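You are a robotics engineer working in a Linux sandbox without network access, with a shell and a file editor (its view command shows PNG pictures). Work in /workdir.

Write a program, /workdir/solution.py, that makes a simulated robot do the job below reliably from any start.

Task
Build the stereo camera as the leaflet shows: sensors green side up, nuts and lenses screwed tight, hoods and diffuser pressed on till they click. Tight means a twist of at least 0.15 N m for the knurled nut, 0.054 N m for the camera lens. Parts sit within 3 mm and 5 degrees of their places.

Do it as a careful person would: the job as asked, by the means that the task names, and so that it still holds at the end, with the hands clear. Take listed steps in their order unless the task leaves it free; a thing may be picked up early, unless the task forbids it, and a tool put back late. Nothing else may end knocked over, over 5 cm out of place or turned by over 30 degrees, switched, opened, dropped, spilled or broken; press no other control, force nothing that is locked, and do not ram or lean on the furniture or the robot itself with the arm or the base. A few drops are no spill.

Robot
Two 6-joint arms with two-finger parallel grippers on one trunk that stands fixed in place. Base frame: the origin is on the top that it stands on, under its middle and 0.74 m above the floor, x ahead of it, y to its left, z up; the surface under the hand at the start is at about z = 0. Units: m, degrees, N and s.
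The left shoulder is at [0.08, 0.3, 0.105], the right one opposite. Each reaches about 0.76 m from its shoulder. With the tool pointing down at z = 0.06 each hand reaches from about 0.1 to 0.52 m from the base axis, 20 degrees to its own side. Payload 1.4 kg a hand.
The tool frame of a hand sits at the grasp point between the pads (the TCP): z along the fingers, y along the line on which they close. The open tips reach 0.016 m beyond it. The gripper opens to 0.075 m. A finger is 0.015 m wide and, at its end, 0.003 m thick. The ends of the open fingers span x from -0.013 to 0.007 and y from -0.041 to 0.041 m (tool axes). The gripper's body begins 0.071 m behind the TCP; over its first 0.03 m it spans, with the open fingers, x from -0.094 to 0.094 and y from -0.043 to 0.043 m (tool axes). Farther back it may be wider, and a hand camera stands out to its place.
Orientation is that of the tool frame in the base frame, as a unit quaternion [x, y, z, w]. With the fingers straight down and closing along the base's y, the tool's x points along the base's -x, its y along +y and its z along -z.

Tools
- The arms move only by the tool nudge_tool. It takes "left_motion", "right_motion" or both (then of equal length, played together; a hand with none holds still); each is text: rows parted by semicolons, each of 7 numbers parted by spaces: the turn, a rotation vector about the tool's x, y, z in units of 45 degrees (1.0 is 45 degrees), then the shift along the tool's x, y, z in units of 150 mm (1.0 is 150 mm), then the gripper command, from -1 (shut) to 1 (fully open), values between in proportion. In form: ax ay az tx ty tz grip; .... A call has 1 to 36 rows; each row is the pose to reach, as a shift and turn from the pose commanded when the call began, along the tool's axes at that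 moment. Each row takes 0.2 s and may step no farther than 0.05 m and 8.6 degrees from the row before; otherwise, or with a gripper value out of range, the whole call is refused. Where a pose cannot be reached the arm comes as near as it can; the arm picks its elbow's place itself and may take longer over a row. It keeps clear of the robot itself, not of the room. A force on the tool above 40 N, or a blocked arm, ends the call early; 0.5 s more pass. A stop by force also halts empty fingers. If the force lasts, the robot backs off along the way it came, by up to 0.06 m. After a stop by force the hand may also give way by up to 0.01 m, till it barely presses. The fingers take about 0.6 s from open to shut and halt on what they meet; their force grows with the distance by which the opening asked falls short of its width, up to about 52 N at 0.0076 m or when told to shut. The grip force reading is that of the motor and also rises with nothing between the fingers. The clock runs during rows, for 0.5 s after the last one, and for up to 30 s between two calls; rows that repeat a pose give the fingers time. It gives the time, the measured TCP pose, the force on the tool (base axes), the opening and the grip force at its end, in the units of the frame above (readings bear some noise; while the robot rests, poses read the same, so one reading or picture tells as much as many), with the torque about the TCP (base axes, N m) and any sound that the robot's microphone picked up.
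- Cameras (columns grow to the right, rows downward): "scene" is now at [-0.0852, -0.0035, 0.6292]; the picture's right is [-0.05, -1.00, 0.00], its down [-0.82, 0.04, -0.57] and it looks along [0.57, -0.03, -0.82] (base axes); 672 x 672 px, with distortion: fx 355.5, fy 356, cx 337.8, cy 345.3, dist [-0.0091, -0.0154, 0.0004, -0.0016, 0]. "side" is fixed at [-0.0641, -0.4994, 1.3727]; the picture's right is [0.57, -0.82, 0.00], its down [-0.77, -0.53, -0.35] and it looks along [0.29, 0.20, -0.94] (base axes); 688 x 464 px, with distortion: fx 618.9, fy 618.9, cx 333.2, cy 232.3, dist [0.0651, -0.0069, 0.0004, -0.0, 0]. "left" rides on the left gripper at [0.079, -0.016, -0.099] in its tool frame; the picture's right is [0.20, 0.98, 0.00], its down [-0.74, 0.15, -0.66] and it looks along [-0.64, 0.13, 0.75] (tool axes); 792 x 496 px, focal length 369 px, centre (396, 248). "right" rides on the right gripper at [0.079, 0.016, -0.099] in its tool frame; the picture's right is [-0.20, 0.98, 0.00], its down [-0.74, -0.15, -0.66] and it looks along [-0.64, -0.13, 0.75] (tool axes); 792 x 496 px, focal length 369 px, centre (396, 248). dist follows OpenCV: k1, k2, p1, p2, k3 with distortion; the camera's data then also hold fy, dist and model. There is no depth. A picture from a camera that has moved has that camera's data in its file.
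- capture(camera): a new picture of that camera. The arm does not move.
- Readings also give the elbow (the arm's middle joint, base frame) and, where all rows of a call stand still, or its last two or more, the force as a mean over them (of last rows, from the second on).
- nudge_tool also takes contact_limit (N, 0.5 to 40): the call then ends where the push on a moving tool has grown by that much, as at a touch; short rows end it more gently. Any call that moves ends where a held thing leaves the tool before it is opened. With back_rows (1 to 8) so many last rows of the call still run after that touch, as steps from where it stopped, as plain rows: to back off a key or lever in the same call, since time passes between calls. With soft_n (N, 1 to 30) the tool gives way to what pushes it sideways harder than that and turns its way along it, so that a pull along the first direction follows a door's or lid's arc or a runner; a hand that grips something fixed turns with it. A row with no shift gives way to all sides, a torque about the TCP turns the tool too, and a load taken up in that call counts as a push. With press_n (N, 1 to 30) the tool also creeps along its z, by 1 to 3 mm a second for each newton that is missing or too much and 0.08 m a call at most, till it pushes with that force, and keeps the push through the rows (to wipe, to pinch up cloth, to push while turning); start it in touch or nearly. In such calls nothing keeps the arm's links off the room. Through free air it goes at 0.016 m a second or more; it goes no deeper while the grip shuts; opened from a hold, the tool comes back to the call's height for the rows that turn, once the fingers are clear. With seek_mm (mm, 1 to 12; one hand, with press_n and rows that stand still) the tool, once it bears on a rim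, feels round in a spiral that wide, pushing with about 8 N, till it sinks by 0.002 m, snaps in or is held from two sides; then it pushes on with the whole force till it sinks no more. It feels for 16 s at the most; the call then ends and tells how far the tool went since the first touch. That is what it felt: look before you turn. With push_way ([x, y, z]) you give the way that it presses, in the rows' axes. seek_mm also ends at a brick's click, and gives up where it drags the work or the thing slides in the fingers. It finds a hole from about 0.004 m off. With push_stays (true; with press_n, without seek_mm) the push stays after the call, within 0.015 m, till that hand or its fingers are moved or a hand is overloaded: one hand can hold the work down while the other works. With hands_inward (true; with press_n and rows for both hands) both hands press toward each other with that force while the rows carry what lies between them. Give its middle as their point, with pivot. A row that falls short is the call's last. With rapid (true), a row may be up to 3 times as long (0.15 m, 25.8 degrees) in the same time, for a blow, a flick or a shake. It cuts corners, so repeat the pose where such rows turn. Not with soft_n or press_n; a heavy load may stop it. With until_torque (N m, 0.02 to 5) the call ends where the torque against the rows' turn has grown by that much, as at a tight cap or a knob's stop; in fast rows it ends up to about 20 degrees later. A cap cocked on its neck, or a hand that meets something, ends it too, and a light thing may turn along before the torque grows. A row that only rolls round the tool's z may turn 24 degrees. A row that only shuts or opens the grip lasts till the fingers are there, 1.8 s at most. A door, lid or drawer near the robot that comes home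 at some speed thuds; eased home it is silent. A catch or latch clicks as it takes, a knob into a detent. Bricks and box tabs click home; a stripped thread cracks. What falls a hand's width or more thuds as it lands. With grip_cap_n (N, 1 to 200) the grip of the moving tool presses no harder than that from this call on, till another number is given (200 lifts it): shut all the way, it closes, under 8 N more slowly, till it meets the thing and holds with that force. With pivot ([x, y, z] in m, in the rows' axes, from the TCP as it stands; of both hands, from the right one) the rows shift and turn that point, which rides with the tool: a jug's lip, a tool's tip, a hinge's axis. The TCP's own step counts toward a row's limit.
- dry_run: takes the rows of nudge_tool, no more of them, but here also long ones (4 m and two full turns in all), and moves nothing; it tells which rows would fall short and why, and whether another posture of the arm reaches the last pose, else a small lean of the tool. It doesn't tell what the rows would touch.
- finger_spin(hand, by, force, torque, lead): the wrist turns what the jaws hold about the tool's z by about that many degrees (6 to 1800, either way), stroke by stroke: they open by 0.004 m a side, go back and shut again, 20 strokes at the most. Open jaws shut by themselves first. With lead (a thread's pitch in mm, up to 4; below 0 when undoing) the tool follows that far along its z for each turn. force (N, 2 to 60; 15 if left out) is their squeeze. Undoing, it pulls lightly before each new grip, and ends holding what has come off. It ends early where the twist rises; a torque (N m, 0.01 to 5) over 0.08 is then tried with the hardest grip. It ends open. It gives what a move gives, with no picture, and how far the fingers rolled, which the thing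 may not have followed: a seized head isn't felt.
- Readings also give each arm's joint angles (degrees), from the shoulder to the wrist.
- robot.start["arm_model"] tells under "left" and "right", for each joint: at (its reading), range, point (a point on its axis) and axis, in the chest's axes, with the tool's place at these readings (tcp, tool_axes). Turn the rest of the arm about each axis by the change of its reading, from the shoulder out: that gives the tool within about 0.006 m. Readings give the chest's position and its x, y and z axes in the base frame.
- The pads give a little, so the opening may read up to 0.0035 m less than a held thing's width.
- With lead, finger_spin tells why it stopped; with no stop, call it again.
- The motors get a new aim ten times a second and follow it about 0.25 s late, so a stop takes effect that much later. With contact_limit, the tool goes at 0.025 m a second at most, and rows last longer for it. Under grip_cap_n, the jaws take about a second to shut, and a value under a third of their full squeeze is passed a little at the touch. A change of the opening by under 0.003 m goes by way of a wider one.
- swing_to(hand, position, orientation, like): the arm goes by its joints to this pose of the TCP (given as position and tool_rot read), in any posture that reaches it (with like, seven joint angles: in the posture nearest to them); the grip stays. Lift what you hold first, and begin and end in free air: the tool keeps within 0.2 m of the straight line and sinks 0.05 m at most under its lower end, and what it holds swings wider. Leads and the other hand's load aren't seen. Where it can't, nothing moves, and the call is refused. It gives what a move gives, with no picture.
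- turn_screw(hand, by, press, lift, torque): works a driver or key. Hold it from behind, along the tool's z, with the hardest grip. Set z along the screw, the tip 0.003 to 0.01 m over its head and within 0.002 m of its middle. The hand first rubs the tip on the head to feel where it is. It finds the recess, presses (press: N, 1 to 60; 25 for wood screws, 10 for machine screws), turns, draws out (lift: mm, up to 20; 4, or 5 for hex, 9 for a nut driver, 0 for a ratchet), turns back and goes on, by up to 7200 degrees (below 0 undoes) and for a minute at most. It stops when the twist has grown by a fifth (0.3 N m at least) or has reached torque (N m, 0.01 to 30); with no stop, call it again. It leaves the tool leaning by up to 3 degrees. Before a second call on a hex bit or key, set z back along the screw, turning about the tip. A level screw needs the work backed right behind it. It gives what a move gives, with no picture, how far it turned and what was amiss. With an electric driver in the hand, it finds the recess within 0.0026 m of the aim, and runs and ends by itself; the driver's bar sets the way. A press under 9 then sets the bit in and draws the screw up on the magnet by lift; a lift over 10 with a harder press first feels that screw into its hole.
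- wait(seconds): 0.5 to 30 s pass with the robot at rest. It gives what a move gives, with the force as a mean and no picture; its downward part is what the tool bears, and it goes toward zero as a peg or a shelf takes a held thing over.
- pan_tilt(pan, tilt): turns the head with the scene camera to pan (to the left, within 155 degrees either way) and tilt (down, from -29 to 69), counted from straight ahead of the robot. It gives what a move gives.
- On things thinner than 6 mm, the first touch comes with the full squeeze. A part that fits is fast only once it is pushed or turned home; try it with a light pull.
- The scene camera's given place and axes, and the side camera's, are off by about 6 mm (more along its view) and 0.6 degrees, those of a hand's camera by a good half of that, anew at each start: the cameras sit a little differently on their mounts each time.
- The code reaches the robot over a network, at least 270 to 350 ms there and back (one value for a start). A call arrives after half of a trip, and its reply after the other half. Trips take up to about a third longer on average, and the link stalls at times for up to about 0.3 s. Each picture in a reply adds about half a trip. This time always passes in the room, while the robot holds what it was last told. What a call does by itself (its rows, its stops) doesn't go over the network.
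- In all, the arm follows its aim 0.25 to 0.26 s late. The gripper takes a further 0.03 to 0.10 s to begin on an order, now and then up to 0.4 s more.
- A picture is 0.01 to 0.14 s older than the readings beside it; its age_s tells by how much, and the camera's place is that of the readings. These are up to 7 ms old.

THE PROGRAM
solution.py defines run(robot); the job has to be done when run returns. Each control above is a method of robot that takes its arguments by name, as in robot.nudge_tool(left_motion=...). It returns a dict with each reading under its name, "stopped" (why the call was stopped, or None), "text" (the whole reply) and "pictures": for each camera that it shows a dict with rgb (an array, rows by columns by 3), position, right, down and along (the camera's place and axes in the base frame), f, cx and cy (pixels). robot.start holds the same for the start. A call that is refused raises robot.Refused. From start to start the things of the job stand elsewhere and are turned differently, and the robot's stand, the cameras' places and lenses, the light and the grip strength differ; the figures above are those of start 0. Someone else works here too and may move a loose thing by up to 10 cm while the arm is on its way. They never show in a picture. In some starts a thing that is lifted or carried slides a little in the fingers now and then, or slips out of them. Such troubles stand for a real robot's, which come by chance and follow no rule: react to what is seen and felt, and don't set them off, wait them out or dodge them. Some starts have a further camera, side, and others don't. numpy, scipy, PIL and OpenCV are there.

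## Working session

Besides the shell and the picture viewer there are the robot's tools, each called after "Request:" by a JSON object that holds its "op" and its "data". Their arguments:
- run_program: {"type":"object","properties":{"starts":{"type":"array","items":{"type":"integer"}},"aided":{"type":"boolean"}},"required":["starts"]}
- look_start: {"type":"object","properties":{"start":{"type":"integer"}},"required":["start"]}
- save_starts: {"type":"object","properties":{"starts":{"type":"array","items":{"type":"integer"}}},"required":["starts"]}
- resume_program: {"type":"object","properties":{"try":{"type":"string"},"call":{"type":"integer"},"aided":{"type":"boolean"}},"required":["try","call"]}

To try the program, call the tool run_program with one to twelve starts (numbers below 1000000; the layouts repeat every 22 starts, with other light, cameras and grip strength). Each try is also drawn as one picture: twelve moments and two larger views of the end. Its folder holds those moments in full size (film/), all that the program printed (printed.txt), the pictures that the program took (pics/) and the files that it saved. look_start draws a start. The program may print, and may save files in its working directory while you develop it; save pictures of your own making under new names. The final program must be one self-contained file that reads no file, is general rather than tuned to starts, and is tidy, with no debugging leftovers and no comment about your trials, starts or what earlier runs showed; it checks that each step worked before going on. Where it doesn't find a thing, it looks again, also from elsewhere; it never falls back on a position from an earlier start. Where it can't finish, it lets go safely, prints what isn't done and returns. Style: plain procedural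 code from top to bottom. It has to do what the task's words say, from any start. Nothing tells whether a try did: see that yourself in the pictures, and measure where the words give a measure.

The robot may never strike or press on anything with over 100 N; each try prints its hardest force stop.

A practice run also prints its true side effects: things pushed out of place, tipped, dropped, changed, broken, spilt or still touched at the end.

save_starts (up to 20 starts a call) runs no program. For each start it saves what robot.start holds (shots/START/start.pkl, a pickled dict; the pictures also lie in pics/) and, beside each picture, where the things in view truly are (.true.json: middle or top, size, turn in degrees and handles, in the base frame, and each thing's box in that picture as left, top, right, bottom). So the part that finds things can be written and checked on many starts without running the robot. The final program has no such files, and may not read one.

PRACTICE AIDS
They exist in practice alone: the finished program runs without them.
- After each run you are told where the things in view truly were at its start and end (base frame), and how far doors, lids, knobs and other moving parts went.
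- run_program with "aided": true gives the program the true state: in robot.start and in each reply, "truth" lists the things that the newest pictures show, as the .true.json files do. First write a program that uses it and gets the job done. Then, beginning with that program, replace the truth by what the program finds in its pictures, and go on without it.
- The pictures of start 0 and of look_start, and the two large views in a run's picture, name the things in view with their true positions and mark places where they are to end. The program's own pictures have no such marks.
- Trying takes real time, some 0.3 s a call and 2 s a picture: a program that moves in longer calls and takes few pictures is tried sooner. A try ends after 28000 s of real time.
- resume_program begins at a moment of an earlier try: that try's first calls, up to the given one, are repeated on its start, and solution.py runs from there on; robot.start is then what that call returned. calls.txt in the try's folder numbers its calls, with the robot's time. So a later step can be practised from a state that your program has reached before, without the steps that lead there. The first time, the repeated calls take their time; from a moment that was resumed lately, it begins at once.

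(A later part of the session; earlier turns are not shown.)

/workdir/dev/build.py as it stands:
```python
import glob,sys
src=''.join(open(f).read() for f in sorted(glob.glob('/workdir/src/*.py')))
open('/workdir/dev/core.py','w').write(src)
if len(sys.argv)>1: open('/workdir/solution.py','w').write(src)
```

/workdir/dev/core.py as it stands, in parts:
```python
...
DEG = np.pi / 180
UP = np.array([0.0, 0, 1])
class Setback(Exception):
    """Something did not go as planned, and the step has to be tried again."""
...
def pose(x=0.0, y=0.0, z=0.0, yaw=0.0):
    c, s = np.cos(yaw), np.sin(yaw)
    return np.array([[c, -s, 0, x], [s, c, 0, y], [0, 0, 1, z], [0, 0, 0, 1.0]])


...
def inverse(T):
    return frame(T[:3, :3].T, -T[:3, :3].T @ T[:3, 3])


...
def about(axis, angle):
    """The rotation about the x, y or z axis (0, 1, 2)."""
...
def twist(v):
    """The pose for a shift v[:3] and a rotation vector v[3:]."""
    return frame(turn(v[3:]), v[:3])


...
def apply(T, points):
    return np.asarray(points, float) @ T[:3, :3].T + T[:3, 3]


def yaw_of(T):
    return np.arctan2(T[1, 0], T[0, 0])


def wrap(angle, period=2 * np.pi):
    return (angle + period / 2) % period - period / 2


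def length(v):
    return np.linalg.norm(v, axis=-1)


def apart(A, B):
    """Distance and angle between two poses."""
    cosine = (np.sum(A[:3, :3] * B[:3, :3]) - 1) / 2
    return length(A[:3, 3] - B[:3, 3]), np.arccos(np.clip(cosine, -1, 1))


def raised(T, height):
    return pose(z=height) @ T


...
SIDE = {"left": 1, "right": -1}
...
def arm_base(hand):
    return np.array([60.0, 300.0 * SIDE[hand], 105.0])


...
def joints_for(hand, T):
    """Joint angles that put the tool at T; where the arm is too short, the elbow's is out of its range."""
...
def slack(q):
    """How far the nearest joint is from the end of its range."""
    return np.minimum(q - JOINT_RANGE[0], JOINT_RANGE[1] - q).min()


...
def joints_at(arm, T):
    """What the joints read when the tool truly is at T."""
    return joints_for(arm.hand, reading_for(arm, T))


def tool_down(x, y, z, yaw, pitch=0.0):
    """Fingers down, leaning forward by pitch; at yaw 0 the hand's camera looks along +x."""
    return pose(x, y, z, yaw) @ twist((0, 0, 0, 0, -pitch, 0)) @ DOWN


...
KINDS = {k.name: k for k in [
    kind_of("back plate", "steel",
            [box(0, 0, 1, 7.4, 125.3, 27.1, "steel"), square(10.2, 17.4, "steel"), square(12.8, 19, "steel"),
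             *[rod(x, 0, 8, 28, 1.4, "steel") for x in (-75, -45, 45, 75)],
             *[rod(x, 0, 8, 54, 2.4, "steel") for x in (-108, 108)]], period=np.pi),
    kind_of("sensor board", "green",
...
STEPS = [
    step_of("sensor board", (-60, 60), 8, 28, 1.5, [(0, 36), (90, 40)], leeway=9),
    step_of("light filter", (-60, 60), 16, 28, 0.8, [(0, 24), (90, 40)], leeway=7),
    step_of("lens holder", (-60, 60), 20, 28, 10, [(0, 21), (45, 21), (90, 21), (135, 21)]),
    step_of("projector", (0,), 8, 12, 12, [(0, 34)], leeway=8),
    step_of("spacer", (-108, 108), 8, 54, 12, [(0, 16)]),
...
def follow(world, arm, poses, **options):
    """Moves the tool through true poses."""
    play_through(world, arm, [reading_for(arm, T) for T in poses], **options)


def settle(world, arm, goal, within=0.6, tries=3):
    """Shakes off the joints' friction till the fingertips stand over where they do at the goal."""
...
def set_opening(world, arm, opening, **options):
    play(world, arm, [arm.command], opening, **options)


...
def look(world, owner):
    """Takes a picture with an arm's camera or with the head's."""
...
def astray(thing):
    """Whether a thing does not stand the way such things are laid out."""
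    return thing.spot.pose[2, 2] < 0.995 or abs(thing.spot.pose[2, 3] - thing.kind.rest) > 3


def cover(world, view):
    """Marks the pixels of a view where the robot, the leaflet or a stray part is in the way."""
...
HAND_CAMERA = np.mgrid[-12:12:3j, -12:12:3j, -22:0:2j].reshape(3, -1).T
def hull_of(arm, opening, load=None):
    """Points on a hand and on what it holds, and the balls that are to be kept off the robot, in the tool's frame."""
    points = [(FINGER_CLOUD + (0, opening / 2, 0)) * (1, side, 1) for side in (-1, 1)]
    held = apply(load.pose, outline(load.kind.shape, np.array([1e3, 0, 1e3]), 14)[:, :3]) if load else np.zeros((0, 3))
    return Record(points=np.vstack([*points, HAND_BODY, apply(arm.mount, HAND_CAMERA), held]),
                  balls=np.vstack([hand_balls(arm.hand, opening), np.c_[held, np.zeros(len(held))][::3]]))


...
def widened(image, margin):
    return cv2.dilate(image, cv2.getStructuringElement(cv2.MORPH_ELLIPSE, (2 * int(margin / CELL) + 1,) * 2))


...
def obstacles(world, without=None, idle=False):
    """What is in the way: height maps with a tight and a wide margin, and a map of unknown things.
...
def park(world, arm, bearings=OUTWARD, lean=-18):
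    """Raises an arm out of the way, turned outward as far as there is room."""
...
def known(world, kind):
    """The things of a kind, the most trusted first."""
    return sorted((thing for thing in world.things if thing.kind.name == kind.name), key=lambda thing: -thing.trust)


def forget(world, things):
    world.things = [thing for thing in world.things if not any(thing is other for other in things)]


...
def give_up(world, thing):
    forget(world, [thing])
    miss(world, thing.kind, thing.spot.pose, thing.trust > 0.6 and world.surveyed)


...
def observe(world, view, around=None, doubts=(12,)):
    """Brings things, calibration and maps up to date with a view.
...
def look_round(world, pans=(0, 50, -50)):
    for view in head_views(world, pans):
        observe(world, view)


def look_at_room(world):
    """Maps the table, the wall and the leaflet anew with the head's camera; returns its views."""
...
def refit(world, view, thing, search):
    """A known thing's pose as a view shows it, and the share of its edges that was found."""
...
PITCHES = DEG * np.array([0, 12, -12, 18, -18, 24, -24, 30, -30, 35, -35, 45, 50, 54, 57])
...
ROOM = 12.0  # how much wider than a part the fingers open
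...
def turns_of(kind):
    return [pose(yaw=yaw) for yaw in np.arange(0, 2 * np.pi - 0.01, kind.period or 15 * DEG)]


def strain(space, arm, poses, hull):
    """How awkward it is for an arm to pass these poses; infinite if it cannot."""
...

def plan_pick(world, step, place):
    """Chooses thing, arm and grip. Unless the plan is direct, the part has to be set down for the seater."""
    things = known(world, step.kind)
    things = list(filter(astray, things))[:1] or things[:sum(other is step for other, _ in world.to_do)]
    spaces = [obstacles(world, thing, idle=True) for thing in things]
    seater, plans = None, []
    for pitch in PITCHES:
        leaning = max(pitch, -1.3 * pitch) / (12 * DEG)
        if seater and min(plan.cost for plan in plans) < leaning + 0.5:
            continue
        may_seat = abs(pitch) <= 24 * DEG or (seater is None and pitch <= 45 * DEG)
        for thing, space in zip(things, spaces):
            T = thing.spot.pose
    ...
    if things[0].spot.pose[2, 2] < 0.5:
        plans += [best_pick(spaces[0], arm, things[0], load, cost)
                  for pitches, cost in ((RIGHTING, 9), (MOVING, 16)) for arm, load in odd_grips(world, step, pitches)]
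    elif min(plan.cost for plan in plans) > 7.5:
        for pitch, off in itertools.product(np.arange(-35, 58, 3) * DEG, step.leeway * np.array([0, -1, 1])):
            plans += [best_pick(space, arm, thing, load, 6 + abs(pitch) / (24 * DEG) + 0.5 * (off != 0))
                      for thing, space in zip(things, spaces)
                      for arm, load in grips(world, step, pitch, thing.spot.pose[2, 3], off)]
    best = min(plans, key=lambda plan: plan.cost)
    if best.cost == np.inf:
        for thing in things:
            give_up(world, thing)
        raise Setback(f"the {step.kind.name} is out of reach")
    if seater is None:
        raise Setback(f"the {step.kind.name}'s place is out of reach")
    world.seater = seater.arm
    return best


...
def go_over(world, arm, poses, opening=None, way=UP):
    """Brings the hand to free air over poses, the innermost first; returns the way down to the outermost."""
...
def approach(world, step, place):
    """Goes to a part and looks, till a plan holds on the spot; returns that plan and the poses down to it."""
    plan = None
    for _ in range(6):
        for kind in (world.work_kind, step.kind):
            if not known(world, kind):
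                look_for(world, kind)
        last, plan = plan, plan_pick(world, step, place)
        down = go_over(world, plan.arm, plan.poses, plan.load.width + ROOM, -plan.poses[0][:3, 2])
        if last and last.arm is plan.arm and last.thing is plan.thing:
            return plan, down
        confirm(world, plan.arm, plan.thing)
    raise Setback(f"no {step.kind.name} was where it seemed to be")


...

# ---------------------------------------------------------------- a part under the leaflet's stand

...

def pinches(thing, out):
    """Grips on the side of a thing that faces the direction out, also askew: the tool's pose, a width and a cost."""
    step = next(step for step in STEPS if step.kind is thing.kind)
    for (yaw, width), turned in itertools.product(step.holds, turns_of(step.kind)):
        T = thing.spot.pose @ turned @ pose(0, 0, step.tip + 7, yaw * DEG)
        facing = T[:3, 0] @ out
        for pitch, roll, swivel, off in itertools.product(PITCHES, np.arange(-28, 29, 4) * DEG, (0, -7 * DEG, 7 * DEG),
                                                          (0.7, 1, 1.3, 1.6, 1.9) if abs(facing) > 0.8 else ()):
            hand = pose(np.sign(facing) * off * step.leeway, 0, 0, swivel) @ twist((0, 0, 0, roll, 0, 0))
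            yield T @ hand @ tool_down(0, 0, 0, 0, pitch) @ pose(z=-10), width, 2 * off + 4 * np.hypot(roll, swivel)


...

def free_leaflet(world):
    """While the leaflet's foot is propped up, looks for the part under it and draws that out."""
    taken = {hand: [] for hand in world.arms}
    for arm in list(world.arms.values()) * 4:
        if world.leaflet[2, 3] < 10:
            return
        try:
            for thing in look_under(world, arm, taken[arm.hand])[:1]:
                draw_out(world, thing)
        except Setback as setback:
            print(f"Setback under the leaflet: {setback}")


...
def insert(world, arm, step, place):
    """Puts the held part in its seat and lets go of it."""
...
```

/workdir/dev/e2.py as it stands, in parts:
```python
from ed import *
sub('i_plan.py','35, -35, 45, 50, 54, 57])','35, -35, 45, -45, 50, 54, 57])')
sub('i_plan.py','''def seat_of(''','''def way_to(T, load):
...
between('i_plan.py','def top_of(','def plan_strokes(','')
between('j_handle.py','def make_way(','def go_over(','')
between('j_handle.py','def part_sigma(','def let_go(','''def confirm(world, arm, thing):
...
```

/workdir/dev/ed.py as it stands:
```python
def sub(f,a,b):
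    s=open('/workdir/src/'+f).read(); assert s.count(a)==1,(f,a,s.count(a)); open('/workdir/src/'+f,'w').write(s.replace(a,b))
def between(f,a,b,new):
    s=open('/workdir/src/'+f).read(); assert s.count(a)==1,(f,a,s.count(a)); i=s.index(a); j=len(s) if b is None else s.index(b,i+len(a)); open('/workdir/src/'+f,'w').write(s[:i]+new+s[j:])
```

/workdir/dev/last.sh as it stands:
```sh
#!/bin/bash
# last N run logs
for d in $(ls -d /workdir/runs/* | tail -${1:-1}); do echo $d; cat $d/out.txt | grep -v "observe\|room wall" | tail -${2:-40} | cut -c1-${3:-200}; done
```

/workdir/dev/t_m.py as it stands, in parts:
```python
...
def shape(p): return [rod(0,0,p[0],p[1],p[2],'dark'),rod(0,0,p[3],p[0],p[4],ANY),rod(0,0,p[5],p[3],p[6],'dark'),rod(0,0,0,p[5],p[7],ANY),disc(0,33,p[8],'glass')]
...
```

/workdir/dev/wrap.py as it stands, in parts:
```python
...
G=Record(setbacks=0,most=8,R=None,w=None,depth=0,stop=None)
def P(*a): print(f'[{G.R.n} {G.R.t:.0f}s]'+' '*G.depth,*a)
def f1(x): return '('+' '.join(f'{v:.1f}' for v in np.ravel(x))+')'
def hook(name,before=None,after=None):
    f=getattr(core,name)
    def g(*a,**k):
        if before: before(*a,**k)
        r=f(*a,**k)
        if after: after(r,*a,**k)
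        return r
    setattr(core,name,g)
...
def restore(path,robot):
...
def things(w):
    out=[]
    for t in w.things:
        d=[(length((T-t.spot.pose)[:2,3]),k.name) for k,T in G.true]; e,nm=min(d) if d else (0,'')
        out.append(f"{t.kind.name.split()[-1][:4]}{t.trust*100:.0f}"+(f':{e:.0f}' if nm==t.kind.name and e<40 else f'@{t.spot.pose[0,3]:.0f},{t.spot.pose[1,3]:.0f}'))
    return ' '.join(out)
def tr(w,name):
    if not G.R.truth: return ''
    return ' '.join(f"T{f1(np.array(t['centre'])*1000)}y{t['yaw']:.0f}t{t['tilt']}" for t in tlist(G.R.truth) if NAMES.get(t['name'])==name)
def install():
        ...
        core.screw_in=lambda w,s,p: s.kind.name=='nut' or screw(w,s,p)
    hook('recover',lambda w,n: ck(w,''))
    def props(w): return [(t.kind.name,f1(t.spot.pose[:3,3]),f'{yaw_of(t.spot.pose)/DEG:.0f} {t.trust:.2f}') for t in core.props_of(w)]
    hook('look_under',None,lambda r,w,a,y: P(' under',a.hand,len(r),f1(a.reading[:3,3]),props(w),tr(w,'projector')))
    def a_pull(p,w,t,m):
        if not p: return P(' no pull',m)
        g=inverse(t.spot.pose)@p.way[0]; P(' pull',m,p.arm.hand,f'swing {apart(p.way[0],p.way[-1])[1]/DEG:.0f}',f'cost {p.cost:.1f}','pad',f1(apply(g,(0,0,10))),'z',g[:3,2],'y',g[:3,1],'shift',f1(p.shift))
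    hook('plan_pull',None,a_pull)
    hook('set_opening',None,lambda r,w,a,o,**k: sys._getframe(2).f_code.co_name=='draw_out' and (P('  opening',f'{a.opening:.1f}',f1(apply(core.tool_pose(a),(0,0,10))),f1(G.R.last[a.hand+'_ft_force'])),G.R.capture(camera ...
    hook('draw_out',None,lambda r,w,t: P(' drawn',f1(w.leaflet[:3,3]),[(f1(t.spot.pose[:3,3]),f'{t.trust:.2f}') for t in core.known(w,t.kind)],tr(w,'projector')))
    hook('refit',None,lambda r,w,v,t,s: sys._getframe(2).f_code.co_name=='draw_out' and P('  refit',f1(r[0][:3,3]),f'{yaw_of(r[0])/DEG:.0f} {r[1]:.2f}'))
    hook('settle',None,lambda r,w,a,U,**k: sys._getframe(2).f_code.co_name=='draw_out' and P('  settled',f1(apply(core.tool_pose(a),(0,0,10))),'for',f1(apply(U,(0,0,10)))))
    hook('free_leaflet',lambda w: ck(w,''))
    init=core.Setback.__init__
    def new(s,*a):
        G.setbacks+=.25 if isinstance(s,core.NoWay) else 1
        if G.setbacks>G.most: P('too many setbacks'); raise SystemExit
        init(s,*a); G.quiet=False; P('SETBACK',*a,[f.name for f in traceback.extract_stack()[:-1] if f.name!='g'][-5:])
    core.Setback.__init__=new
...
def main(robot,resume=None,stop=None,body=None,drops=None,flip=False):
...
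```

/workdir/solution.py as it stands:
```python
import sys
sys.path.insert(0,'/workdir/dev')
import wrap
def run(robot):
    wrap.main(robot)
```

```bash
cd /workdir; for d in $(ls -d runs/* | tail -2); do echo $d; grep -n "under\|pull\|refit\|settled\|opening\|drawn\|SETBACK\|MOVED\|built\|Not done\|end cpu\|Error\|set down\|search" $d/out.txt | cut -c1-170; grep -A3 "===== proj" $d/out.txt; done
```

```text
runs/054_start75
18:[79 174s]  under left 0 (362.5 76.2 121.1) [] T(554.0 119.0 23.0)y5t0
20:[84 186s]  under right 1 (449.9 -86.2 140.6) [('projector', '(552.5 115.3 0.0)', '5 0.86')] T(554.0 119.0 23.0)y5t0
21:[84 186s]  pull 12 right swing 0 cost 6.1 pad (-0.0 -8.0 19.0) z [ 0.37  0.25 -0.89] y [0.91 0.11 0.41] shift (12.6 -43.0 -0.0)
22:[88 202s]   refit (552.7 117.0 -0.0) 17 0.64
23:[90 207s]   settled (558.3 90.0 16.2) for (558.2 90.2 19.0)
24:[92 211s]   settled (555.9 99.6 18.5) for (555.7 98.8 19.0)
25:[94 215s]   settled (553.3 107.9 19.5) for (553.2 107.4 19.0)
26:[95 217s]   opening 36.7 (553.0 107.7 20.3) (-2.3 -1.4 0.1)
28:[98 224s]   opening 51.9 (566.1 69.1 23.5) (0.8 1.0 -0.1)
31:[108 241s]  drawn (656.4 152.4 0.0) [('(564.9 80.2 0.0)', '0.86')] T(565.0 83.0 23.0)y13t0
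37:[126 284s]   MOVED sensor board (391.0 -2.0 50.0) tilt 1 from (117.0 213.0 4.0)
44:[137 298s]   MOVED sensor board (393.0 -3.0 12.0) tilt 0 from (391.0 -2.0 50.0)
51:[156 326s] SETBACK the arm was stopped on its way ['pick', 'take_up', 'rise', 'follow', 'play_through']
54:[159 333s]   MOVED sensor board (516.0 -12.0 47.0) tilt 2 from (391.0 -2.0 50.0)
74:[182 394s]   MOVED blue projector (569.0 80.0 23.0) tilt 0 from (565.0 83.0 23.0)
90:[198 442s] SETBACK the sensor board stuck on its way in ['main', 'run', 'build_in', 'insert', 'slide_home']
92:[198 442s]  set down
93:[201 453s]   MOVED sensor board (264.0 -36.0 38.0) tilt 3 from (391.0 -2.0 50.0)
95:[209 469s]   MOVED sensor board (256.0 -48.0 4.0) tilt 0 from (264.0 -36.0 38.0)
101:[222 500s]   MOVED sensor board (208.0 -115.0 4.0) tilt 0 from (256.0 -48.0 4.0)
102:[223 500s] SETBACK the sensor board is not clear from close by ['run', 'main', 'run', 'build_in', 'pick']
111:[250 557s]   MOVED sensor board (513.0 -11.0 52.0) tilt 1 from (516.0 -12.0 47.0)
122:[279 612s]   MOVED sensor board (516.0 -15.0 12.0) tilt 0 from (516.0 -12.0 47.0)
129:[299 641s]   MOVED light filter (397.0 -4.0 52.0) tilt 1 from (190.0 -17.0 16.0)
136:[313 660s]   MOVED light filter (397.0 -4.0 18.0) tilt 0 from (397.0 -4.0 52.0)
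144:[329 687s]   MOVED light filter (515.0 -13.0 50.0) tilt 1 from (397.0 -4.0 52.0)
156:[370 760s]   MOVED light filter (517.0 -15.0 18.0) tilt 0 from (515.0 -13.0 50.0)
163:[388 786s]   MOVED lens holder (397.0 -7.0 60.0) tilt 1 from (440.0 69.0 12.0)
170:[401 802s]   MOVED lens holder (397.0 -3.0 32.0) tilt 0 from (397.0 -7.0 60.0)
177:[418 827s]   MOVED lens holder (514.0 -13.0 61.0) tilt 0 from (397.0 -7.0 60.0)
184:[430 843s]   MOVED lens holder (516.0 -15.0 32.0) tilt 0 from (514.0 -13.0 61.0)
191:[456 882s]   MOVED blue projector (457.0 -9.0 51.0) tilt 0 from (565.0 83.0 23.0)
199:[470 900s]   MOVED blue projector (456.0 -9.0 31.0) tilt 0 from (457.0 -9.0 51.0)
206:[489 928s]   MOVED brass spacer (350.0 5.0 89.0) tilt 0 from (213.0 125.0 15.0)
211:[497 942s]   MOVED brass spacer (349.0 1.0 23.0) tilt 1 from (350.0 5.0 89.0)
220:[521 988s]   MOVED brass spacer (559.0 -19.0 90.0) tilt 1 from (350.0 5.0 89.0)
225:[531 1005s]   MOVED brass spacer (564.0 -20.0 23.0) tilt 1 from (559.0 -19.0 90.0)
235:[552 1031s]   MOVED orange front plate (451.0 -61.0 74.0) tilt 1 from (430.0 -105.0 19.0)
237:[555 1035s]   MOVED orange front plate (456.0 -10.0 69.0) tilt 1 from (451.0 -61.0 74.0)
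246:[571 1064s]   MOVED orange front plate (456.0 -9.0 42.0) tilt 0 from (456.0 -10.0 69.0)
250:[589 1090s]   MOVED knurled nut (350.0 -1.0 79.0) tilt 1 from (256.0 12.0 8.0)
270:[670 1235s] SETBACK the nut found no way in ['main', 'run', 'build_in', 'insert', 'find_way_in']
307:[781 1439s]   MOVED knurled nut (349.0 2.0 49.0) tilt 0 from (350.0 -1.0 79.0)
311:[800 1468s]   MOVED knurled nut (566.0 -19.0 76.0) tilt 1 from (350.0 -1.0 79.0)
368:[972 1768s]   MOVED knurled nut (562.0 -24.0 49.0) tilt 0 from (566.0 -19.0 76.0)
372:[994 1798s]   MOVED camera lens (395.0 -3.0 85.0) tilt 1 from (605.0 -94.0 17.0)
385:[1034 1875s]   MOVED camera lens (395.0 -3.0 57.0) tilt 0 from (395.0 -3.0 85.0)
408:[1103 2016s]  set down
409:[1105 2020s]   MOVED camera lens (421.0 -207.0 35.0) tilt 1 from (512.0 -206.0 17.0)
411:[1112 2031s]   MOVED camera lens (422.0 -208.0 17.0) tilt 0 from (421.0 -207.0 35.0)
415:[1130 2055s]   MOVED camera lens (515.0 -17.0 87.0) tilt 1 from (395.0 -3.0 85.0)
429:[1164 2111s]   MOVED lens holder (514.0 -18.0 36.0) tilt 2 from (516.0 -15.0 32.0)
453:[1228 2244s]   MOVED camera lens (514.0 -18.0 54.0) tilt 0 from (515.0 -17.0 87.0)
457:[1248 2276s]  set down
459:[1257 2293s]   MOVED lens hood (421.0 -206.0 18.0) tilt 0 from (421.0 -207.0 38.0)
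463:[1274 2318s]   MOVED lens hood (389.0 -4.0 111.0) tilt 1 from (421.0 -207.0 38.0)
471:[1287 2338s]   MOVED lens hood (395.0 -3.0 60.0) tilt 0 from (389.0 -4.0 111.0)
475:[1287 2338s] SETBACK the hood is out of reach ['run', 'build_in', 'pick', 'approach', 'plan_pick']
479:[1296 2357s] SETBACK the hood is out of reach ['run', 'build_in', 'pick', 'approach', 'plan_pick']
483:[1302 2369s] SETBACK the hood is out of reach ['run', 'build_in', 'pick', 'approach', 'plan_pick']
487:[1308 2381s] SETBACK the hood is out of reach ['run', 'build_in', 'pick', 'approach', 'plan_pick']
491:[1314 2393s] SETBACK the hood is out of reach ['run', 'build_in', 'pick', 'approach', 'plan_pick']
495:[1320 2404s] SETBACK the hood is out of reach ['run', 'build_in', 'pick', 'approach', 'plan_pick']
499:[1326 2416s] SETBACK the hood is out of reach ['run', 'build_in', 'pick', 'approach', 'plan_pick']
503:[1332 2428s] SETBACK the hood is out of reach ['run', 'build_in', 'pick', 'approach', 'plan_pick']
508:[1338 2440s] end cpu237
[430 843s] ===== projector 0 cpu109 09:38
[430 843s]  plan left pitch 24 q6 24 w34 cost 3.2 True (566.3 75.6 28.4) trust 0.86
[437 858s]  observe left True 1 of 13
[437 858s]  plan left pitch 24 q6 24 w34 cost 2.8 True (566.9 75.8 28.4) trust 0.86
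runs/054_start97
18:[79 176s]  under left 0 (358.7 77.6 119.8) [] T(554.0 119.0 23.0)y5t0
20:[84 188s]  under right 1 (452.2 -84.2 142.1) [('projector', '(556.1 110.9 0.0)', '4 0.77')] T(554.0 119.0 23.0)y5t0
21:[84 188s]  pull 12 right swing 0 cost 6.0 pad (-0.0 -8.0 19.0) z [ 0.37  0.25 -0.89] y [0.91 0.11 0.41] shift (11.9 -41.5 -0.0)
22:[88 204s]   refit (551.6 111.9 0.0) 0 0.46
23:[90 209s]   settled (560.5 86.4 19.3) for (561.4 86.3 19.0)
24:[91 211s]   settled (559.0 93.8 22.1) for (559.0 94.7 19.0)
25:[92 213s]   settled (557.6 102.2 21.3) for (556.6 103.0 19.0)
26:[93 215s]   opening 37.0 (558.1 102.9 22.7) (-0.9 -1.6 0.2)
28:[96 222s]   opening 51.5 (568.6 66.9 26.8) (0.0 0.1 0.8)
31:[106 240s]  drawn (666.2 151.0 0.0) [('(572.3 83.8 0.0)', '0.77')] T(570.0 91.0 23.0)y11t0
37:[124 283s]   MOVED sensor board (394.0 -2.0 51.0) tilt 3 from (117.0 213.0 4.0)
44:[137 301s]   MOVED sensor board (393.0 -3.0 12.0) tilt 0 from (394.0 -2.0 51.0)
51:[154 328s]  set down
52:[156 332s]   MOVED sensor board (117.0 131.0 23.0) tilt 1 from (68.0 139.0 4.0)
55:[163 346s]   MOVED sensor board (117.0 130.0 4.0) tilt 0 from (117.0 131.0 23.0)
59:[181 378s]   MOVED sensor board (513.0 -13.0 50.0) tilt 1 from (394.0 -2.0 51.0)
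70:[218 447s]   MOVED sensor board (513.0 -15.0 12.0) tilt 0 from (513.0 -13.0 50.0)
77:[239 478s]   MOVED light filter (395.0 -3.0 50.0) tilt 1 from (190.0 -17.0 16.0)
84:[250 493s]   MOVED light filter (394.0 -4.0 18.0) tilt 0 from (395.0 -3.0 50.0)
91:[266 520s]   MOVED light filter (513.0 -14.0 51.0) tilt 1 from (395.0 -3.0 50.0)
98:[277 535s]   MOVED light filter (513.0 -15.0 18.0) tilt 0 from (513.0 -14.0 51.0)
105:[295 561s]   MOVED lens holder (400.0 -6.0 60.0) tilt 1 from (440.0 69.0 12.0)
115:[312 587s]   MOVED lens holder (394.0 -4.0 32.0) tilt 0 from (400.0 -6.0 60.0)
119:[328 608s]   MOVED lens holder (511.0 -15.0 61.0) tilt 0 from (400.0 -6.0 60.0)
126:[339 622s]   MOVED lens holder (514.0 -15.0 32.0) tilt 0 from (511.0 -15.0 61.0)
133:[360 656s]   MOVED blue projector (454.0 -8.0 50.0) tilt 1 from (570.0 91.0 23.0)
140:[372 672s]   MOVED blue projector (454.0 -9.0 31.0) tilt 0 from (454.0 -8.0 50.0)
147:[391 702s]   MOVED brass spacer (347.0 5.0 88.0) tilt 1 from (213.0 125.0 15.0)
152:[398 714s]   MOVED brass spacer (346.0 1.0 23.0) tilt 1 from (347.0 5.0 88.0)
162:[422 760s]   MOVED brass spacer (561.0 -20.0 88.0) tilt 3 from (347.0 5.0 88.0)
167:[429 773s]   MOVED brass spacer (561.0 -19.0 23.0) tilt 1 from (561.0 -20.0 88.0)
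177:[450 799s]   MOVED orange front plate (447.0 -61.0 76.0) tilt 1 from (430.0 -105.0 19.0)
179:[453 803s]   MOVED orange front plate (454.0 -11.0 63.0) tilt 0 from (447.0 -61.0 76.0)
193:[470 836s]   MOVED orange front plate (454.0 -9.0 42.0) tilt 0 from (454.0 -11.0 63.0)
197:[487 860s]   MOVED knurled nut (347.0 2.0 72.0) tilt 1 from (256.0 12.0 8.0)
231:[580 1045s]   MOVED knurled nut (346.0 3.0 49.0) tilt 0 from (347.0 2.0 72.0)
235:[595 1068s]   MOVED knurled nut (561.0 -21.0 75.0) tilt 1 from (347.0 2.0 72.0)
286:[751 1352s]   MOVED brass spacer (561.0 -24.0 22.0) tilt 0 from (561.0 -19.0 23.0)
294:[771 1381s]   MOVED knurled nut (561.0 -24.0 49.0) tilt 0 from (561.0 -21.0 75.0)
298:[789 1405s]   MOVED camera lens (395.0 -3.0 81.0) tilt 0 from (605.0 -94.0 17.0)
306:[806 1436s]   MOVED camera lens (394.0 -3.0 57.0) tilt 0 from (395.0 -3.0 81.0)
329:[872 1569s]  set down
330:[874 1575s]   MOVED camera lens (403.0 -323.0 35.0) tilt 1 from (512.0 -206.0 17.0)
332:[881 1586s]   MOVED camera lens (405.0 -324.0 17.0) tilt 0 from (403.0 -323.0 35.0)
336:[896 1607s]   MOVED camera lens (514.0 -22.0 85.0) tilt 1 from (395.0 -3.0 81.0)
341:[910 1629s]   MOVED lens holder (513.0 -18.0 38.0) tilt 0 from (514.0 -15.0 32.0)
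375:[1000 1809s]   MOVED camera lens (513.0 -18.0 54.0) tilt 0 from (514.0 -22.0 85.0)
381:[1019 1842s]  set down
383:[1028 1860s]   MOVED lens hood (405.0 -325.0 18.0) tilt 0 from (404.0 -324.0 38.0)
387:[1042 1881s]   MOVED lens hood (396.0 -2.0 109.0) tilt 1 from (404.0 -324.0 38.0)
389:[1045 1888s]   MOVED lens hood (394.0 -4.0 66.0) tilt 1 from (396.0 -2.0 109.0)
396:[1056 1903s]   MOVED lens hood (395.0 -2.0 60.0) tilt 0 from (394.0 -4.0 66.0)
400:[1056 1903s] SETBACK the hood is out of reach ['run', 'build_in', 'pick', 'approach', 'plan_pick']
404:[1065 1922s] SETBACK the hood is out of reach ['run', 'build_in', 'pick', 'approach', 'plan_pick']
408:[1071 1934s] SETBACK the hood is out of reach ['run', 'build_in', 'pick', 'approach', 'plan_pick']
412:[1077 1946s] SETBACK the hood is out of reach ['run', 'build_in', 'pick', 'approach', 'plan_pick']
416:[1083 1958s] SETBACK the hood is out of reach ['run', 'build_in', 'pick', 'approach', 'plan_pick']
420:[1089 1969s] SETBACK the hood is out of reach ['run', 'build_in', 'pick', 'approach', 'plan_pick']
424:[1095 1981s] SETBACK the hood is out of reach ['run', 'build_in', 'pick', 'approach', 'plan_pick']
428:[1101 1993s] SETBACK the hood is out of reach ['run', 'build_in', 'pick', 'approach', 'plan_pick']
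433:[1107 2005s] end cpu224
[339 622s] ===== projector 0 cpu91 09:32
[339 622s]  plan left pitch 24 q6 23 w34 cost 2.6 True (566.9 83.4 28.4) trust 0.77
[345 635s]  observe left True 1 of 14
[345 635s]  plan left pitch 24 q6 23 w34 cost 2.3 True (567.1 83.1 28.4) trust 0.77
```

```bash
cd /workdir/dev && cp -r ../src ../src_054 && python - <<'E'
from ed import *
s=open('../src/k_leaflet.py').read()
head=s[:s.index('def pinches(thing, out):')]
tail='''def pinches(thing, out, pitches, heights, offs):
    """Grips on the side of a thing that faces the direction out, also askew: the tool's pose, a width and a cost."""
    step = next(step for step in STEPS if step.kind is thing.kind)
    swivels = (0, -7 * DEG, 7 * DEG) if thing.kind.period else (0,)
    for (yaw, width), turned, height in itertools.product(step.holds, turns_of(step.kind), heights):
        T = thing.spot.pose @ turned @ pose(0, 0, height * thing.kind.shape[0].z1, yaw * DEG)
        facing = T[:3, 0] @ out
        for pitch, roll, swivel, off in itertools.product(pitches, np.arange(-28, 29, 4) * DEG, swivels,
                                                          offs if abs(facing) > 0.7 else ()):
            hand = pose(np.sign(facing) * off * step.leeway, 0, 0, swivel) @ twist((0, 0, 0, roll, 0, 0))
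            yield T @ hand @ tool_down(0, 0, 0, 0, pitch) @ pose(z=-10), width, 2 * off + 4 * np.hypot(roll, swivel)


def plan_pull(world, thing, grips, shift):
    """The best way to draw a part over the table by about a shift, with one of these grips; None if there is none.

    The fingers may go right up to the leaflet's foot. On its way the hand may swing about its pads.
    """
    space, best = obstacles(world, thing, idle=True), Record(cost=np.inf)
    heights, space.solids = space.tight, [space.solids[0] @ pose(*-8 * world.leaflet[:2, 0]), space.solids[1]]
    for margin in (12, 6):
        space.tight = widened(heights * (1 + margin / 150), margin)
        for arm, (grip, width, cost) in itertools.product(world.arms.values(), grips):
            hull = hull_of(arm, width + 1.5 * ROOM) if slack(joints_for(arm.hand, grip)) > -10 * DEG else None
            cost += strain(space, arm, [grip], hull)
            for slant, swing in itertools.product((0, -0.4, 0.4, -0.8, 0.8), (0, -0.15, 0.15, -0.3, 0.3)):
                if cost + abs(slant) + abs(swing) < best.cost:
                    slanted = shift + slant * np.cross(UP, shift)
                    way = [pose(*share * slanted) @ grip @ twist((-10 * share * swing, 0, 0, 0, share * swing, 0))
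                           for share in (0, 0.2, 0.4, 0.7, 1)]
                    total = cost + abs(slant) + abs(swing) + strain(space, arm, way[::-1], hull)
                    if total < best.cost:
                        best = Record(arm=arm, width=width, way=way, shift=slanted, cost=total)
        if best.cost < np.inf:
            return best
    return None


def pull(world, thing, plan):
    """Pinches a part lightly, coming in by the inner part of the planned way, and draws it along that way."""
    arm, opening = plan.arm, plan.width + 1.5 * ROOM
    down = go_over(world, arm, plan.way[:3], opening)
    T, support = refit(world, cover(world, look(world, arm)), thing, 10)
    off = pose(*(T - thing.spot.pose)[:2, 3] * (support > 0.7))
    way = [off @ U for U in plan.way]
    follow(world, arm, down, step=6)
    for U in way[2::-1]:
        follow(world, arm, [U], step=1.5)
        settle(world, arm, U, within=1.5)
    set_opening(world, arm, 0, grip_cap_n=15)
    has_hold = abs(arm.opening - plan.width) < 8
    if has_hold:
        thing.spot = Record(pose=pose(*plan.shift) @ off @ thing.spot.pose)
    else:
        set_opening(world, arm, opening)
    follow(world, arm, [raised(U, 2) for U in way[1:]], step=2)
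    set_opening(world, arm, opening)
    park(world, arm)
    if not has_hold:
        raise Setback(f"the fingers missed the {thing.kind.name}")


def draw_out(world, thing):
    """Draws a part out from under the leaflet, and looks how the leaflet stands then."""
    out = -about(2, yaw_of(world.leaflet))[:, 0]
    distance = (world.leaflet - thing.spot.pose)[:3, 3] @ out + thing.kind.radius + 14
    plan = plan_pull(world, thing, list(pinches(thing, out, PITCHES, [0.73], (0.7, 1, 1.3, 1.6, 1.9))), distance * out)
    if plan is None:
        raise Setback(f"the {thing.kind.name} is out of reach")
    world.failed.append((plan.arm, plan.way[0]))
    pull(world, thing, plan)
    for view in look_at_room(world):
        observe(world, view)


def draw_near(world, thing):
    """Draws a part that stands too far off to be taken toward the nearer arm, or else gives it up."""
    out = min(((arm_base(hand) - thing.spot.pose[:3, 3]) * (1, 1, 0) for hand in SIDE), key=length)
    out, plan = out / length(out), None
    if thing.trust > 0.7 and not astray(thing):
        grips = list(pinches(thing, out, np.arange(48, 76, 3) * DEG, (0.6, 0.72, 0.84), (0, 0.7, 1.4)))
        plan = plan_pull(world, thing, grips, 60 * out)
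    if plan is None:
        give_up(world, thing)
        raise Setback(f"the {thing.kind.name} is out of reach")
    pull(world, thing, plan)
    look_round(world)


'''
free=s[s.index('def free_leaflet(world):'):]
head=head.replace("a part under the leaflet's stand","parts that are hard to get at")
open('../src/k_leaflet.py','w').write(head+tail+free)
sub('i_plan.py','''def plan_pick(world, step, place):
    """Chooses thing, arm and grip. Unless the plan is direct, the part has to be set down for the seater."""''','''def plan_pick(world, step, place):
    """Chooses thing, arm and grip. Unless the plan is direct, the part has to be set down for the seater.

    The plan's cost is infinite where the thing is out of reach.
    """''')
sub('i_plan.py','''    best = min(plans, key=lambda plan: plan.cost)
    if best.cost == np.inf:
        for thing in things:
            give_up(world, thing)
        raise Setback(f"the {step.kind.name} is out of reach")
    if seater is None:
        raise Setback(f"the {step.kind.name}'s place is out of reach")
    world.seater = seater.arm
    return best
''','''    if seater is None:
        raise Setback(f"the {step.kind.name}'s place is out of reach")
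    world.seater = seater.arm
    return min(plans, key=lambda plan: plan.cost)
''')
sub('j_handle.py','''        last, plan = plan, plan_pick(world, step, place)
''','''        last, plan = plan, plan_pick(world, step, place)
        if plan.cost == np.inf:
            draw_near(world, plan.thing)
            plan = None
            continue
''')
s=open('wrap.py').read()
s=s.replace("def a_pull(p,w,t,m):","def a_pull(p,w,t,g,m):").replace("P(' no pull',m)","P(' no pull')").replace("P(' pull',m,","P(' pull',").replace("co_name=='draw_out'","co_name=='pull'")
s=s.replace("    hook('free_leaflet',","    hook('draw_near',None,lambda r,w,t: P(' near',[(f1(t.spot.pose[:3,3]),f'{t.trust:.2f}') for t in core.known(w,t.kind)],tr(w,t.kind.name)))\n    hook('free_leaflet',")
open('wrap.py','w').write(s)
E
python build.py && python lint.py; cat > t_l9e.py <<'E'
from t_plan import *
import core
def show(w,th,p,t):
    if not p: return print('none')
    g=inverse(th.spot.pose)@p.way[0]; q=joints_at(p.arm,p.way[0])
    print(p.arm.hand,f'cost {p.cost:.1f}','pad',apply(g,(0,0,10)),'z',p.way[0][:3,2],'y',p.way[0][:3,1],'shift',p.shift,f'swing {apart(p.way[0],p.way[-1])[1]/DEG:.0f} slack {slack(q)/DEG:.0f} cam z {apply(p.way[0]@p.arm.mount,HAND_CAMERA)[:,2].min():.0f} {time.time()-t:.1f}s')
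for s in (31,53,75,97):
    w=wrap.restore(f'/workdir/runs/051_start{s}/w76.pkl.gz',None)
    th=max(known(w,KINDS['hood']),key=lambda t:t.spot.pose[0,3]); print(s,th.spot.pose[:2,3]); forget(w,[t for t in w.things if t is not th and t.kind.name not in('back plate',)])
    core.pull=lambda w,th,p: show(w,th,p,t); core.look_round=lambda w:0
    t=time.time()
    try: core.draw_near(w,th)
    except core.Setback as e: print(e)
E
python t_l9e.py
```

```text
unused top ['run']
shadows in plan_pull {'grips'}
shadows in draw_near {'grips'}
no doc []
fields never read []
2551 lines
31 [763.95 -85.19]
right cost 2.2 pad [-0.    0.   30.24] z [ 0.89  0.21 -0.4 ] y [0.   0.88 0.47] shift [-57.39 -17.51   0.  ] swing 9 slack 17 cam z 0 7.4s
53 [764.1  -85.04]
right cost 2.0 pad [ 0.   -0.   30.24] z [ 0.89  0.19 -0.41] y [-0.    0.91  0.41] shift [-57.39 -17.52   0.  ] swing 9 slack 15 cam z 0 7.0s
75 [762.61 -86.83]
right cost 1.9 pad [ 0.   -0.   30.24] z [ 0.89  0.16 -0.43] y [-0.    0.94  0.34] shift [-57.42 -17.42   0.  ] swing 0 slack 12 cam z 1 7.3s
97 [765.87 -92.79]
right cost 2.1 pad [ 0.   -0.   30.24] z [ 0.89  0.19 -0.41] y [-0.    0.91  0.41] shift [-57.57 -16.9    0.  ] swing 0 slack 13 cam z 1 7.3s
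```

```bash
cd /workdir/dev && python - <<'E'
from ed import *
between('k_leaflet.py','def pinches(thing, out, pitches, heights, offs):','def plan_pull(','''def pinches(thing, out, pitches, offs):
    """Grips high up on the side of a thing that faces the direction out, also askew, each with a width and a cost."""
    step, top = next(step for step in STEPS if step.kind is thing.kind), thing.kind.shape[0].z1
    swivels = (0, -7 * DEG, 7 * DEG) if thing.kind.period else (0,)
    for (yaw, width), turned in itertools.product(step.holds, turns_of(step.kind)):
        T = thing.spot.pose @ turned @ pose(yaw=yaw * DEG)
        facing = T[:3, 0] @ out
        for pitch, roll, swivel, off in itertools.product(pitches, np.arange(-28, 29, 4) * DEG, swivels,
                                                          offs if abs(facing) > 0.7 else ()):
            height = top - max(6, width / 2 * abs(np.tan(roll)) - 0.7)
            hand = pose(np.sign(facing) * off * step.leeway, 0, height, swivel) @ twist((0, 0, 0, roll, 0, 0))
            yield T @ hand @ tool_down(0, 0, 0, 0, pitch) @ pose(z=-10), width, 2 * off + 4 * np.hypot(roll, swivel)


''')
sub('k_leaflet.py','def plan_pull(world, thing, grips, shift):','def plan_pull(world, thing, choices, shift):')
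sub('k_leaflet.py','with one of these grips; None','with one of these pinches; None')
sub('k_leaflet.py','itertools.product(world.arms.values(), grips):','itertools.product(world.arms.values(), choices):')
sub('k_leaflet.py','''            hull = hull_of(arm, width + 1.5 * ROOM) if slack(joints_for(arm.hand, grip)) > -10 * DEG else None
            cost += strain(space, arm, [grip], hull)
''','''            hull, camera = hull_of(arm, width + 1.5 * ROOM), apply(grip @ arm.mount, HAND_CAMERA)[:, 2].min()
            cost += strain(space, arm, [grip], hull) + max(0, 12 - camera) / 4
''')
sub('k_leaflet.py','PITCHES, [0.73], (0.7','PITCHES, (0.7')
sub('k_leaflet.py','''        grips = list(pinches(thing, out, np.arange(48, 76, 3) * DEG, (0.6, 0.72, 0.84), (0, 0.7, 1.4)))
        plan = plan_pull(world, thing, grips, 60 * out)
''','''        plan = plan_pull(world, thing, list(pinches(thing, out, np.arange(50, 73, 2) * DEG, (0, 0.6, 1.2))), 60 * out)
''')
E
python build.py && python lint.py; cat >> t_l9e.py <<'E'
    w=wrap.restore(f'/workdir/runs/051_start{s}/w76.pkl.gz',None); core.look_at_room=lambda w:[]
    th=Record(kind=core.KINDS['projector'],spot=Record(pose=pose(555,116 if s!=97 else 111,0,5*DEG)),trust=.8,shot=None); w.things.append(th); t=time.time()
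    try: core.draw_out(w,th)
    except core.Setback as e: print(e)
E
python t_l9e.py
```

```text
unused top ['run']
no doc []
fields never read []
2551 lines
31 [763.95 -85.19]
right cost 5.3 pad [-0.    0.   25.32] z [ 0.87  0.23 -0.44] y [0.   0.88 0.47] shift [-57.39 -17.51   0.  ] swing 0 slack 11 cam z 2 2.7s
right cost 6.1 pad [-0.   -8.   19.03] z [ 0.35  0.29 -0.89] y [0.89 0.19 0.41] shift [ 12.12 -41.68  -0.  ] swing 9 slack 4 cam z 130 5.2s
53 [764.1  -85.04]
right cost 4.7 pad [ 0.   -0.   25.32] z [ 0.87  0.24 -0.44] y [-0.    0.88  0.47] shift [-57.39 -17.52   0.  ] swing 9 slack 11 cam z 4 2.4s
right cost 6.5 pad [  0.   -10.4   19.03] z [ 0.35  0.29 -0.89] y [0.89 0.19 0.41] shift [ 12.66 -43.1   -0.  ] swing 0 slack 4 cam z 133 5.1s
75 [762.61 -86.83]
right cost 3.8 pad [ 0.   -0.   25.32] z [ 0.85  0.25 -0.47] y [-0.    0.88  0.47] shift [-57.42 -17.42   0.  ] swing 0 slack 4 cam z 11 2.4s
right cost 6.7 pad [  0.   -10.4   19.03] z [ 0.35  0.29 -0.89] y [0.89 0.19 0.41] shift [ 13.3  -44.18  -0.  ] swing 9 slack 4 cam z 130 5.1s
97 [765.87 -92.79]
right cost 5.1 pad [ 0.   -0.   25.32] z [ 0.87  0.24 -0.44] y [-0.    0.88  0.47] shift [-57.57 -16.9    0.  ] swing 0 slack 8 cam z 4 2.4s
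right cost 6.4 pad [  0.   -10.4   19.03] z [ 0.35  0.29 -0.89] y [0.89 0.19 0.41] shift [ 12.21 -42.68  -0.  ] swing 0 slack 4 cam z 121 5.0s
```

```bash
cd /workdir/dev && sed -e "s/; forget(w,\[t for t in w.things if t is not th.*//" -e '/look_at_room/,$d' t_l9e.py > t_l9i.py && python t_l9i.py; cd ..; cat > solution.py <<'E'
import sys,os
sys.path.insert(0,'/workdir/dev')
import wrap
core=wrap.core
def body(w):
    wrap.G.w=w; th=max(core.known(w,core.KINDS['hood']),key=lambda t:t.spot.pose[0,3])
    core.draw_near(w,th)
def run(robot):
    s=os.getcwd().split('start')[-1]
    wrap.main(robot,resume=f'/workdir/runs/051_start{s}/w76.pkl.gz',body=body)
E
```

```text
31 [763.95 -85.19]
right cost 5.7 pad [ 0.    0.   25.32] z [ 0.9   0.   -0.44] y [0.23 0.85 0.47] shift [-57.39 -17.51   0.  ] swing 17 slack 9 cam z 2 2.2s
53 [764.1  -85.04]
right cost 5.0 pad [ 0.   -0.   25.32] z [ 0.9   0.   -0.44] y [0.23 0.85 0.47] shift [-57.39 -17.52   0.  ] swing 17 slack 9 cam z 4 2.4s
75 [762.61 -86.83]
right cost 4.0 pad [ 0.   -0.   25.32] z [ 0.88  0.02 -0.47] y [0.23 0.85 0.47] shift [-57.42 -17.42   0.  ] swing 17 slack 4 cam z 11 2.2s
97 [765.87 -92.79]
right cost 5.4 pad [ 0.   -0.   25.32] z [ 0.9   0.   -0.44] y [0.23 0.85 0.47] shift [-57.57 -16.9    0.  ] swing 9 slack 7 cam z 4 2.1s
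```

Request:
{"op": "resume_program", "data": {"try": "051_start31", "call": 76, "aided": true}}

```text
start 31: the program ran to its end; ended at 204 s after 22 calls; force stops 0; side effects: none; picture: runs/055_start31/film.png
truly, at the start (base frame, m): camera back plate middle [0.453, -0.009, 0.027], turned -5.0 degrees; sensor board middle [0.117, 0.213, 0.004], turned 100.0 degrees; light filter middle [0.125, -0.053, 0.016], turned 29.0 degrees; lens holder middle [0.44, 0.069, 0.012], turned 8.0 degrees; brass spacer middle [0.147, 0.051, 0.015], turned 163.0 degrees; sensor board middle [0.068, 0.139, 0.004], turned 139.0 degrees; light filter middle [0.19, -0.017, 0.016], turned 29.0 degrees; lens holder middle [0.347, -0.246, 0.012], turned 4.0 degrees; brass spacer middle [0.213, 0.125, 0.015], turned -158.0 degrees; blue projector middle [0.554, 0.119, 0.023], turned 5.0 degrees; orange front plate middle [0.43, -0.105, 0.019], turned 0.0 degrees; knurled nut middle [0.256, 0.012, 0.008], turned -96.0 degrees; camera lens middle [0.512, -0.206, 0.017], turned -180.0 degrees; lens hood middle [0.726, -0.182, 0.018], turned -43.0 degrees; knurled nut middle [0.458, -0.253, 0.008], turned 147.0 degrees; camera lens middle [0.605, -0.094, 0.017], turned -50.0 degrees
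truly, at the end (base frame, m): camera back plate middle [0.453, -0.009, 0.027], turned -5.0 degrees; sensor board middle [0.117, 0.213, 0.004], turned 100.0 degrees; light filter middle [0.125, -0.053, 0.016], turned 29.0 degrees; lens holder middle [0.44, 0.069, 0.012], turned 8.0 degrees; brass spacer middle [0.147, 0.051, 0.015], turned 163.0 degrees; sensor board middle [0.068, 0.139, 0.004], turned 139.0 degrees; light filter middle [0.19, -0.017, 0.016], turned 29.0 degrees; lens holder middle [0.347, -0.246, 0.012], turned 4.0 degrees; brass spacer middle [0.213, 0.125, 0.015], turned -158.0 degrees; blue projector middle [0.554, 0.119, 0.023], turned 5.0 degrees; orange front plate middle [0.43, -0.105, 0.019], turned 0.0 degrees; knurled nut middle [0.256, 0.012, 0.008], turned -96.0 degrees; camera lens middle [0.512, -0.206, 0.017], turned -180.0 degrees; lens hood middle [0.726, -0.182, 0.018], turned -43.0 degrees; knurled nut middle [0.458, -0.253, 0.008], turned 147.0 degrees; camera lens middle [0.605, -0.094, 0.017], turned -50.0 degrees
```

```bash
cd /workdir; dev/last.sh 1; ls $(ls -d runs/* | tail -1)/pics | grep png | tr '\n' ' '
```

```text
/workdir/runs/055_start31
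[76 155s]  pull right swing 17 cost 5.7 pad (0.0 0.0 25.3) z [ 0.9   0.   -0.44] y [0.23 0.85 0.47] shift (-57.4 -17.5 0.0)
[80 166s]   refit (766.7 -83.6 2.2) -0 0.33
[82 171s]   settled (742.3 -91.8 29.5) for (740.9 -92.2 25.4)
[83 174s]   settled (752.7 -89.7 30.4) for (752.5 -88.7 25.3)
[84 176s]   settled (764.2 -86.4 28.1) for (764.0 -85.2 25.3)
[85 178s]   opening 46.6 (767.2 -85.4 35.3) (3.8 0.8 1.1)
[86 178s]     T(554.0 119.0 23.0)y5t0 T(453.0 -9.0 27.0)y-5t0
[88 187s]   opening 61.0 (708.0 -97.7 31.8) (-0.7 0.5 -0.6)
[89 187s]     T(554.0 119.0 23.0)y5t0 T(453.0 -9.0 27.0)y-5t0
[98 203s] round nut86@457,-255 filt87@125,-53 boar75@68,140 diff87@615,-198 filt83@190,-18 hood81@727,-185 hold84@345,-248 hold85@440,68 spac85@147,51 lens78@512,-208 boar64@118,213 spac84@213,125 pla
[98 203s]  near [('(726.7 -185.2 0.0)', '0.81'), ('(720.9 -86.3 0.0)', '0.54')] T(726.0 -182.0 18.0)y-43t0
099_scene.png 104_right.png 111_right.png 115_right.png 121_scene.png 123_scene.png 125_scene.png 
```

```bash
cd /workdir && python - <<'E'
import cv2,numpy as np
d='runs/055_start31/pics/'
ims=[cv2.imread(d+f'{n}_right.png') for n in (104,111,115)]+[cv2.resize(cv2.imread(d+'121_scene.png')[70:235,300:564],(792,496),interpolation=cv2.INTER_CUBIC)]
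cv2.imwrite('view/c.png',np.vstack([np.hstack(ims[:2]),np.hstack(ims[2:])]))
E
```

```text
(no output)
```

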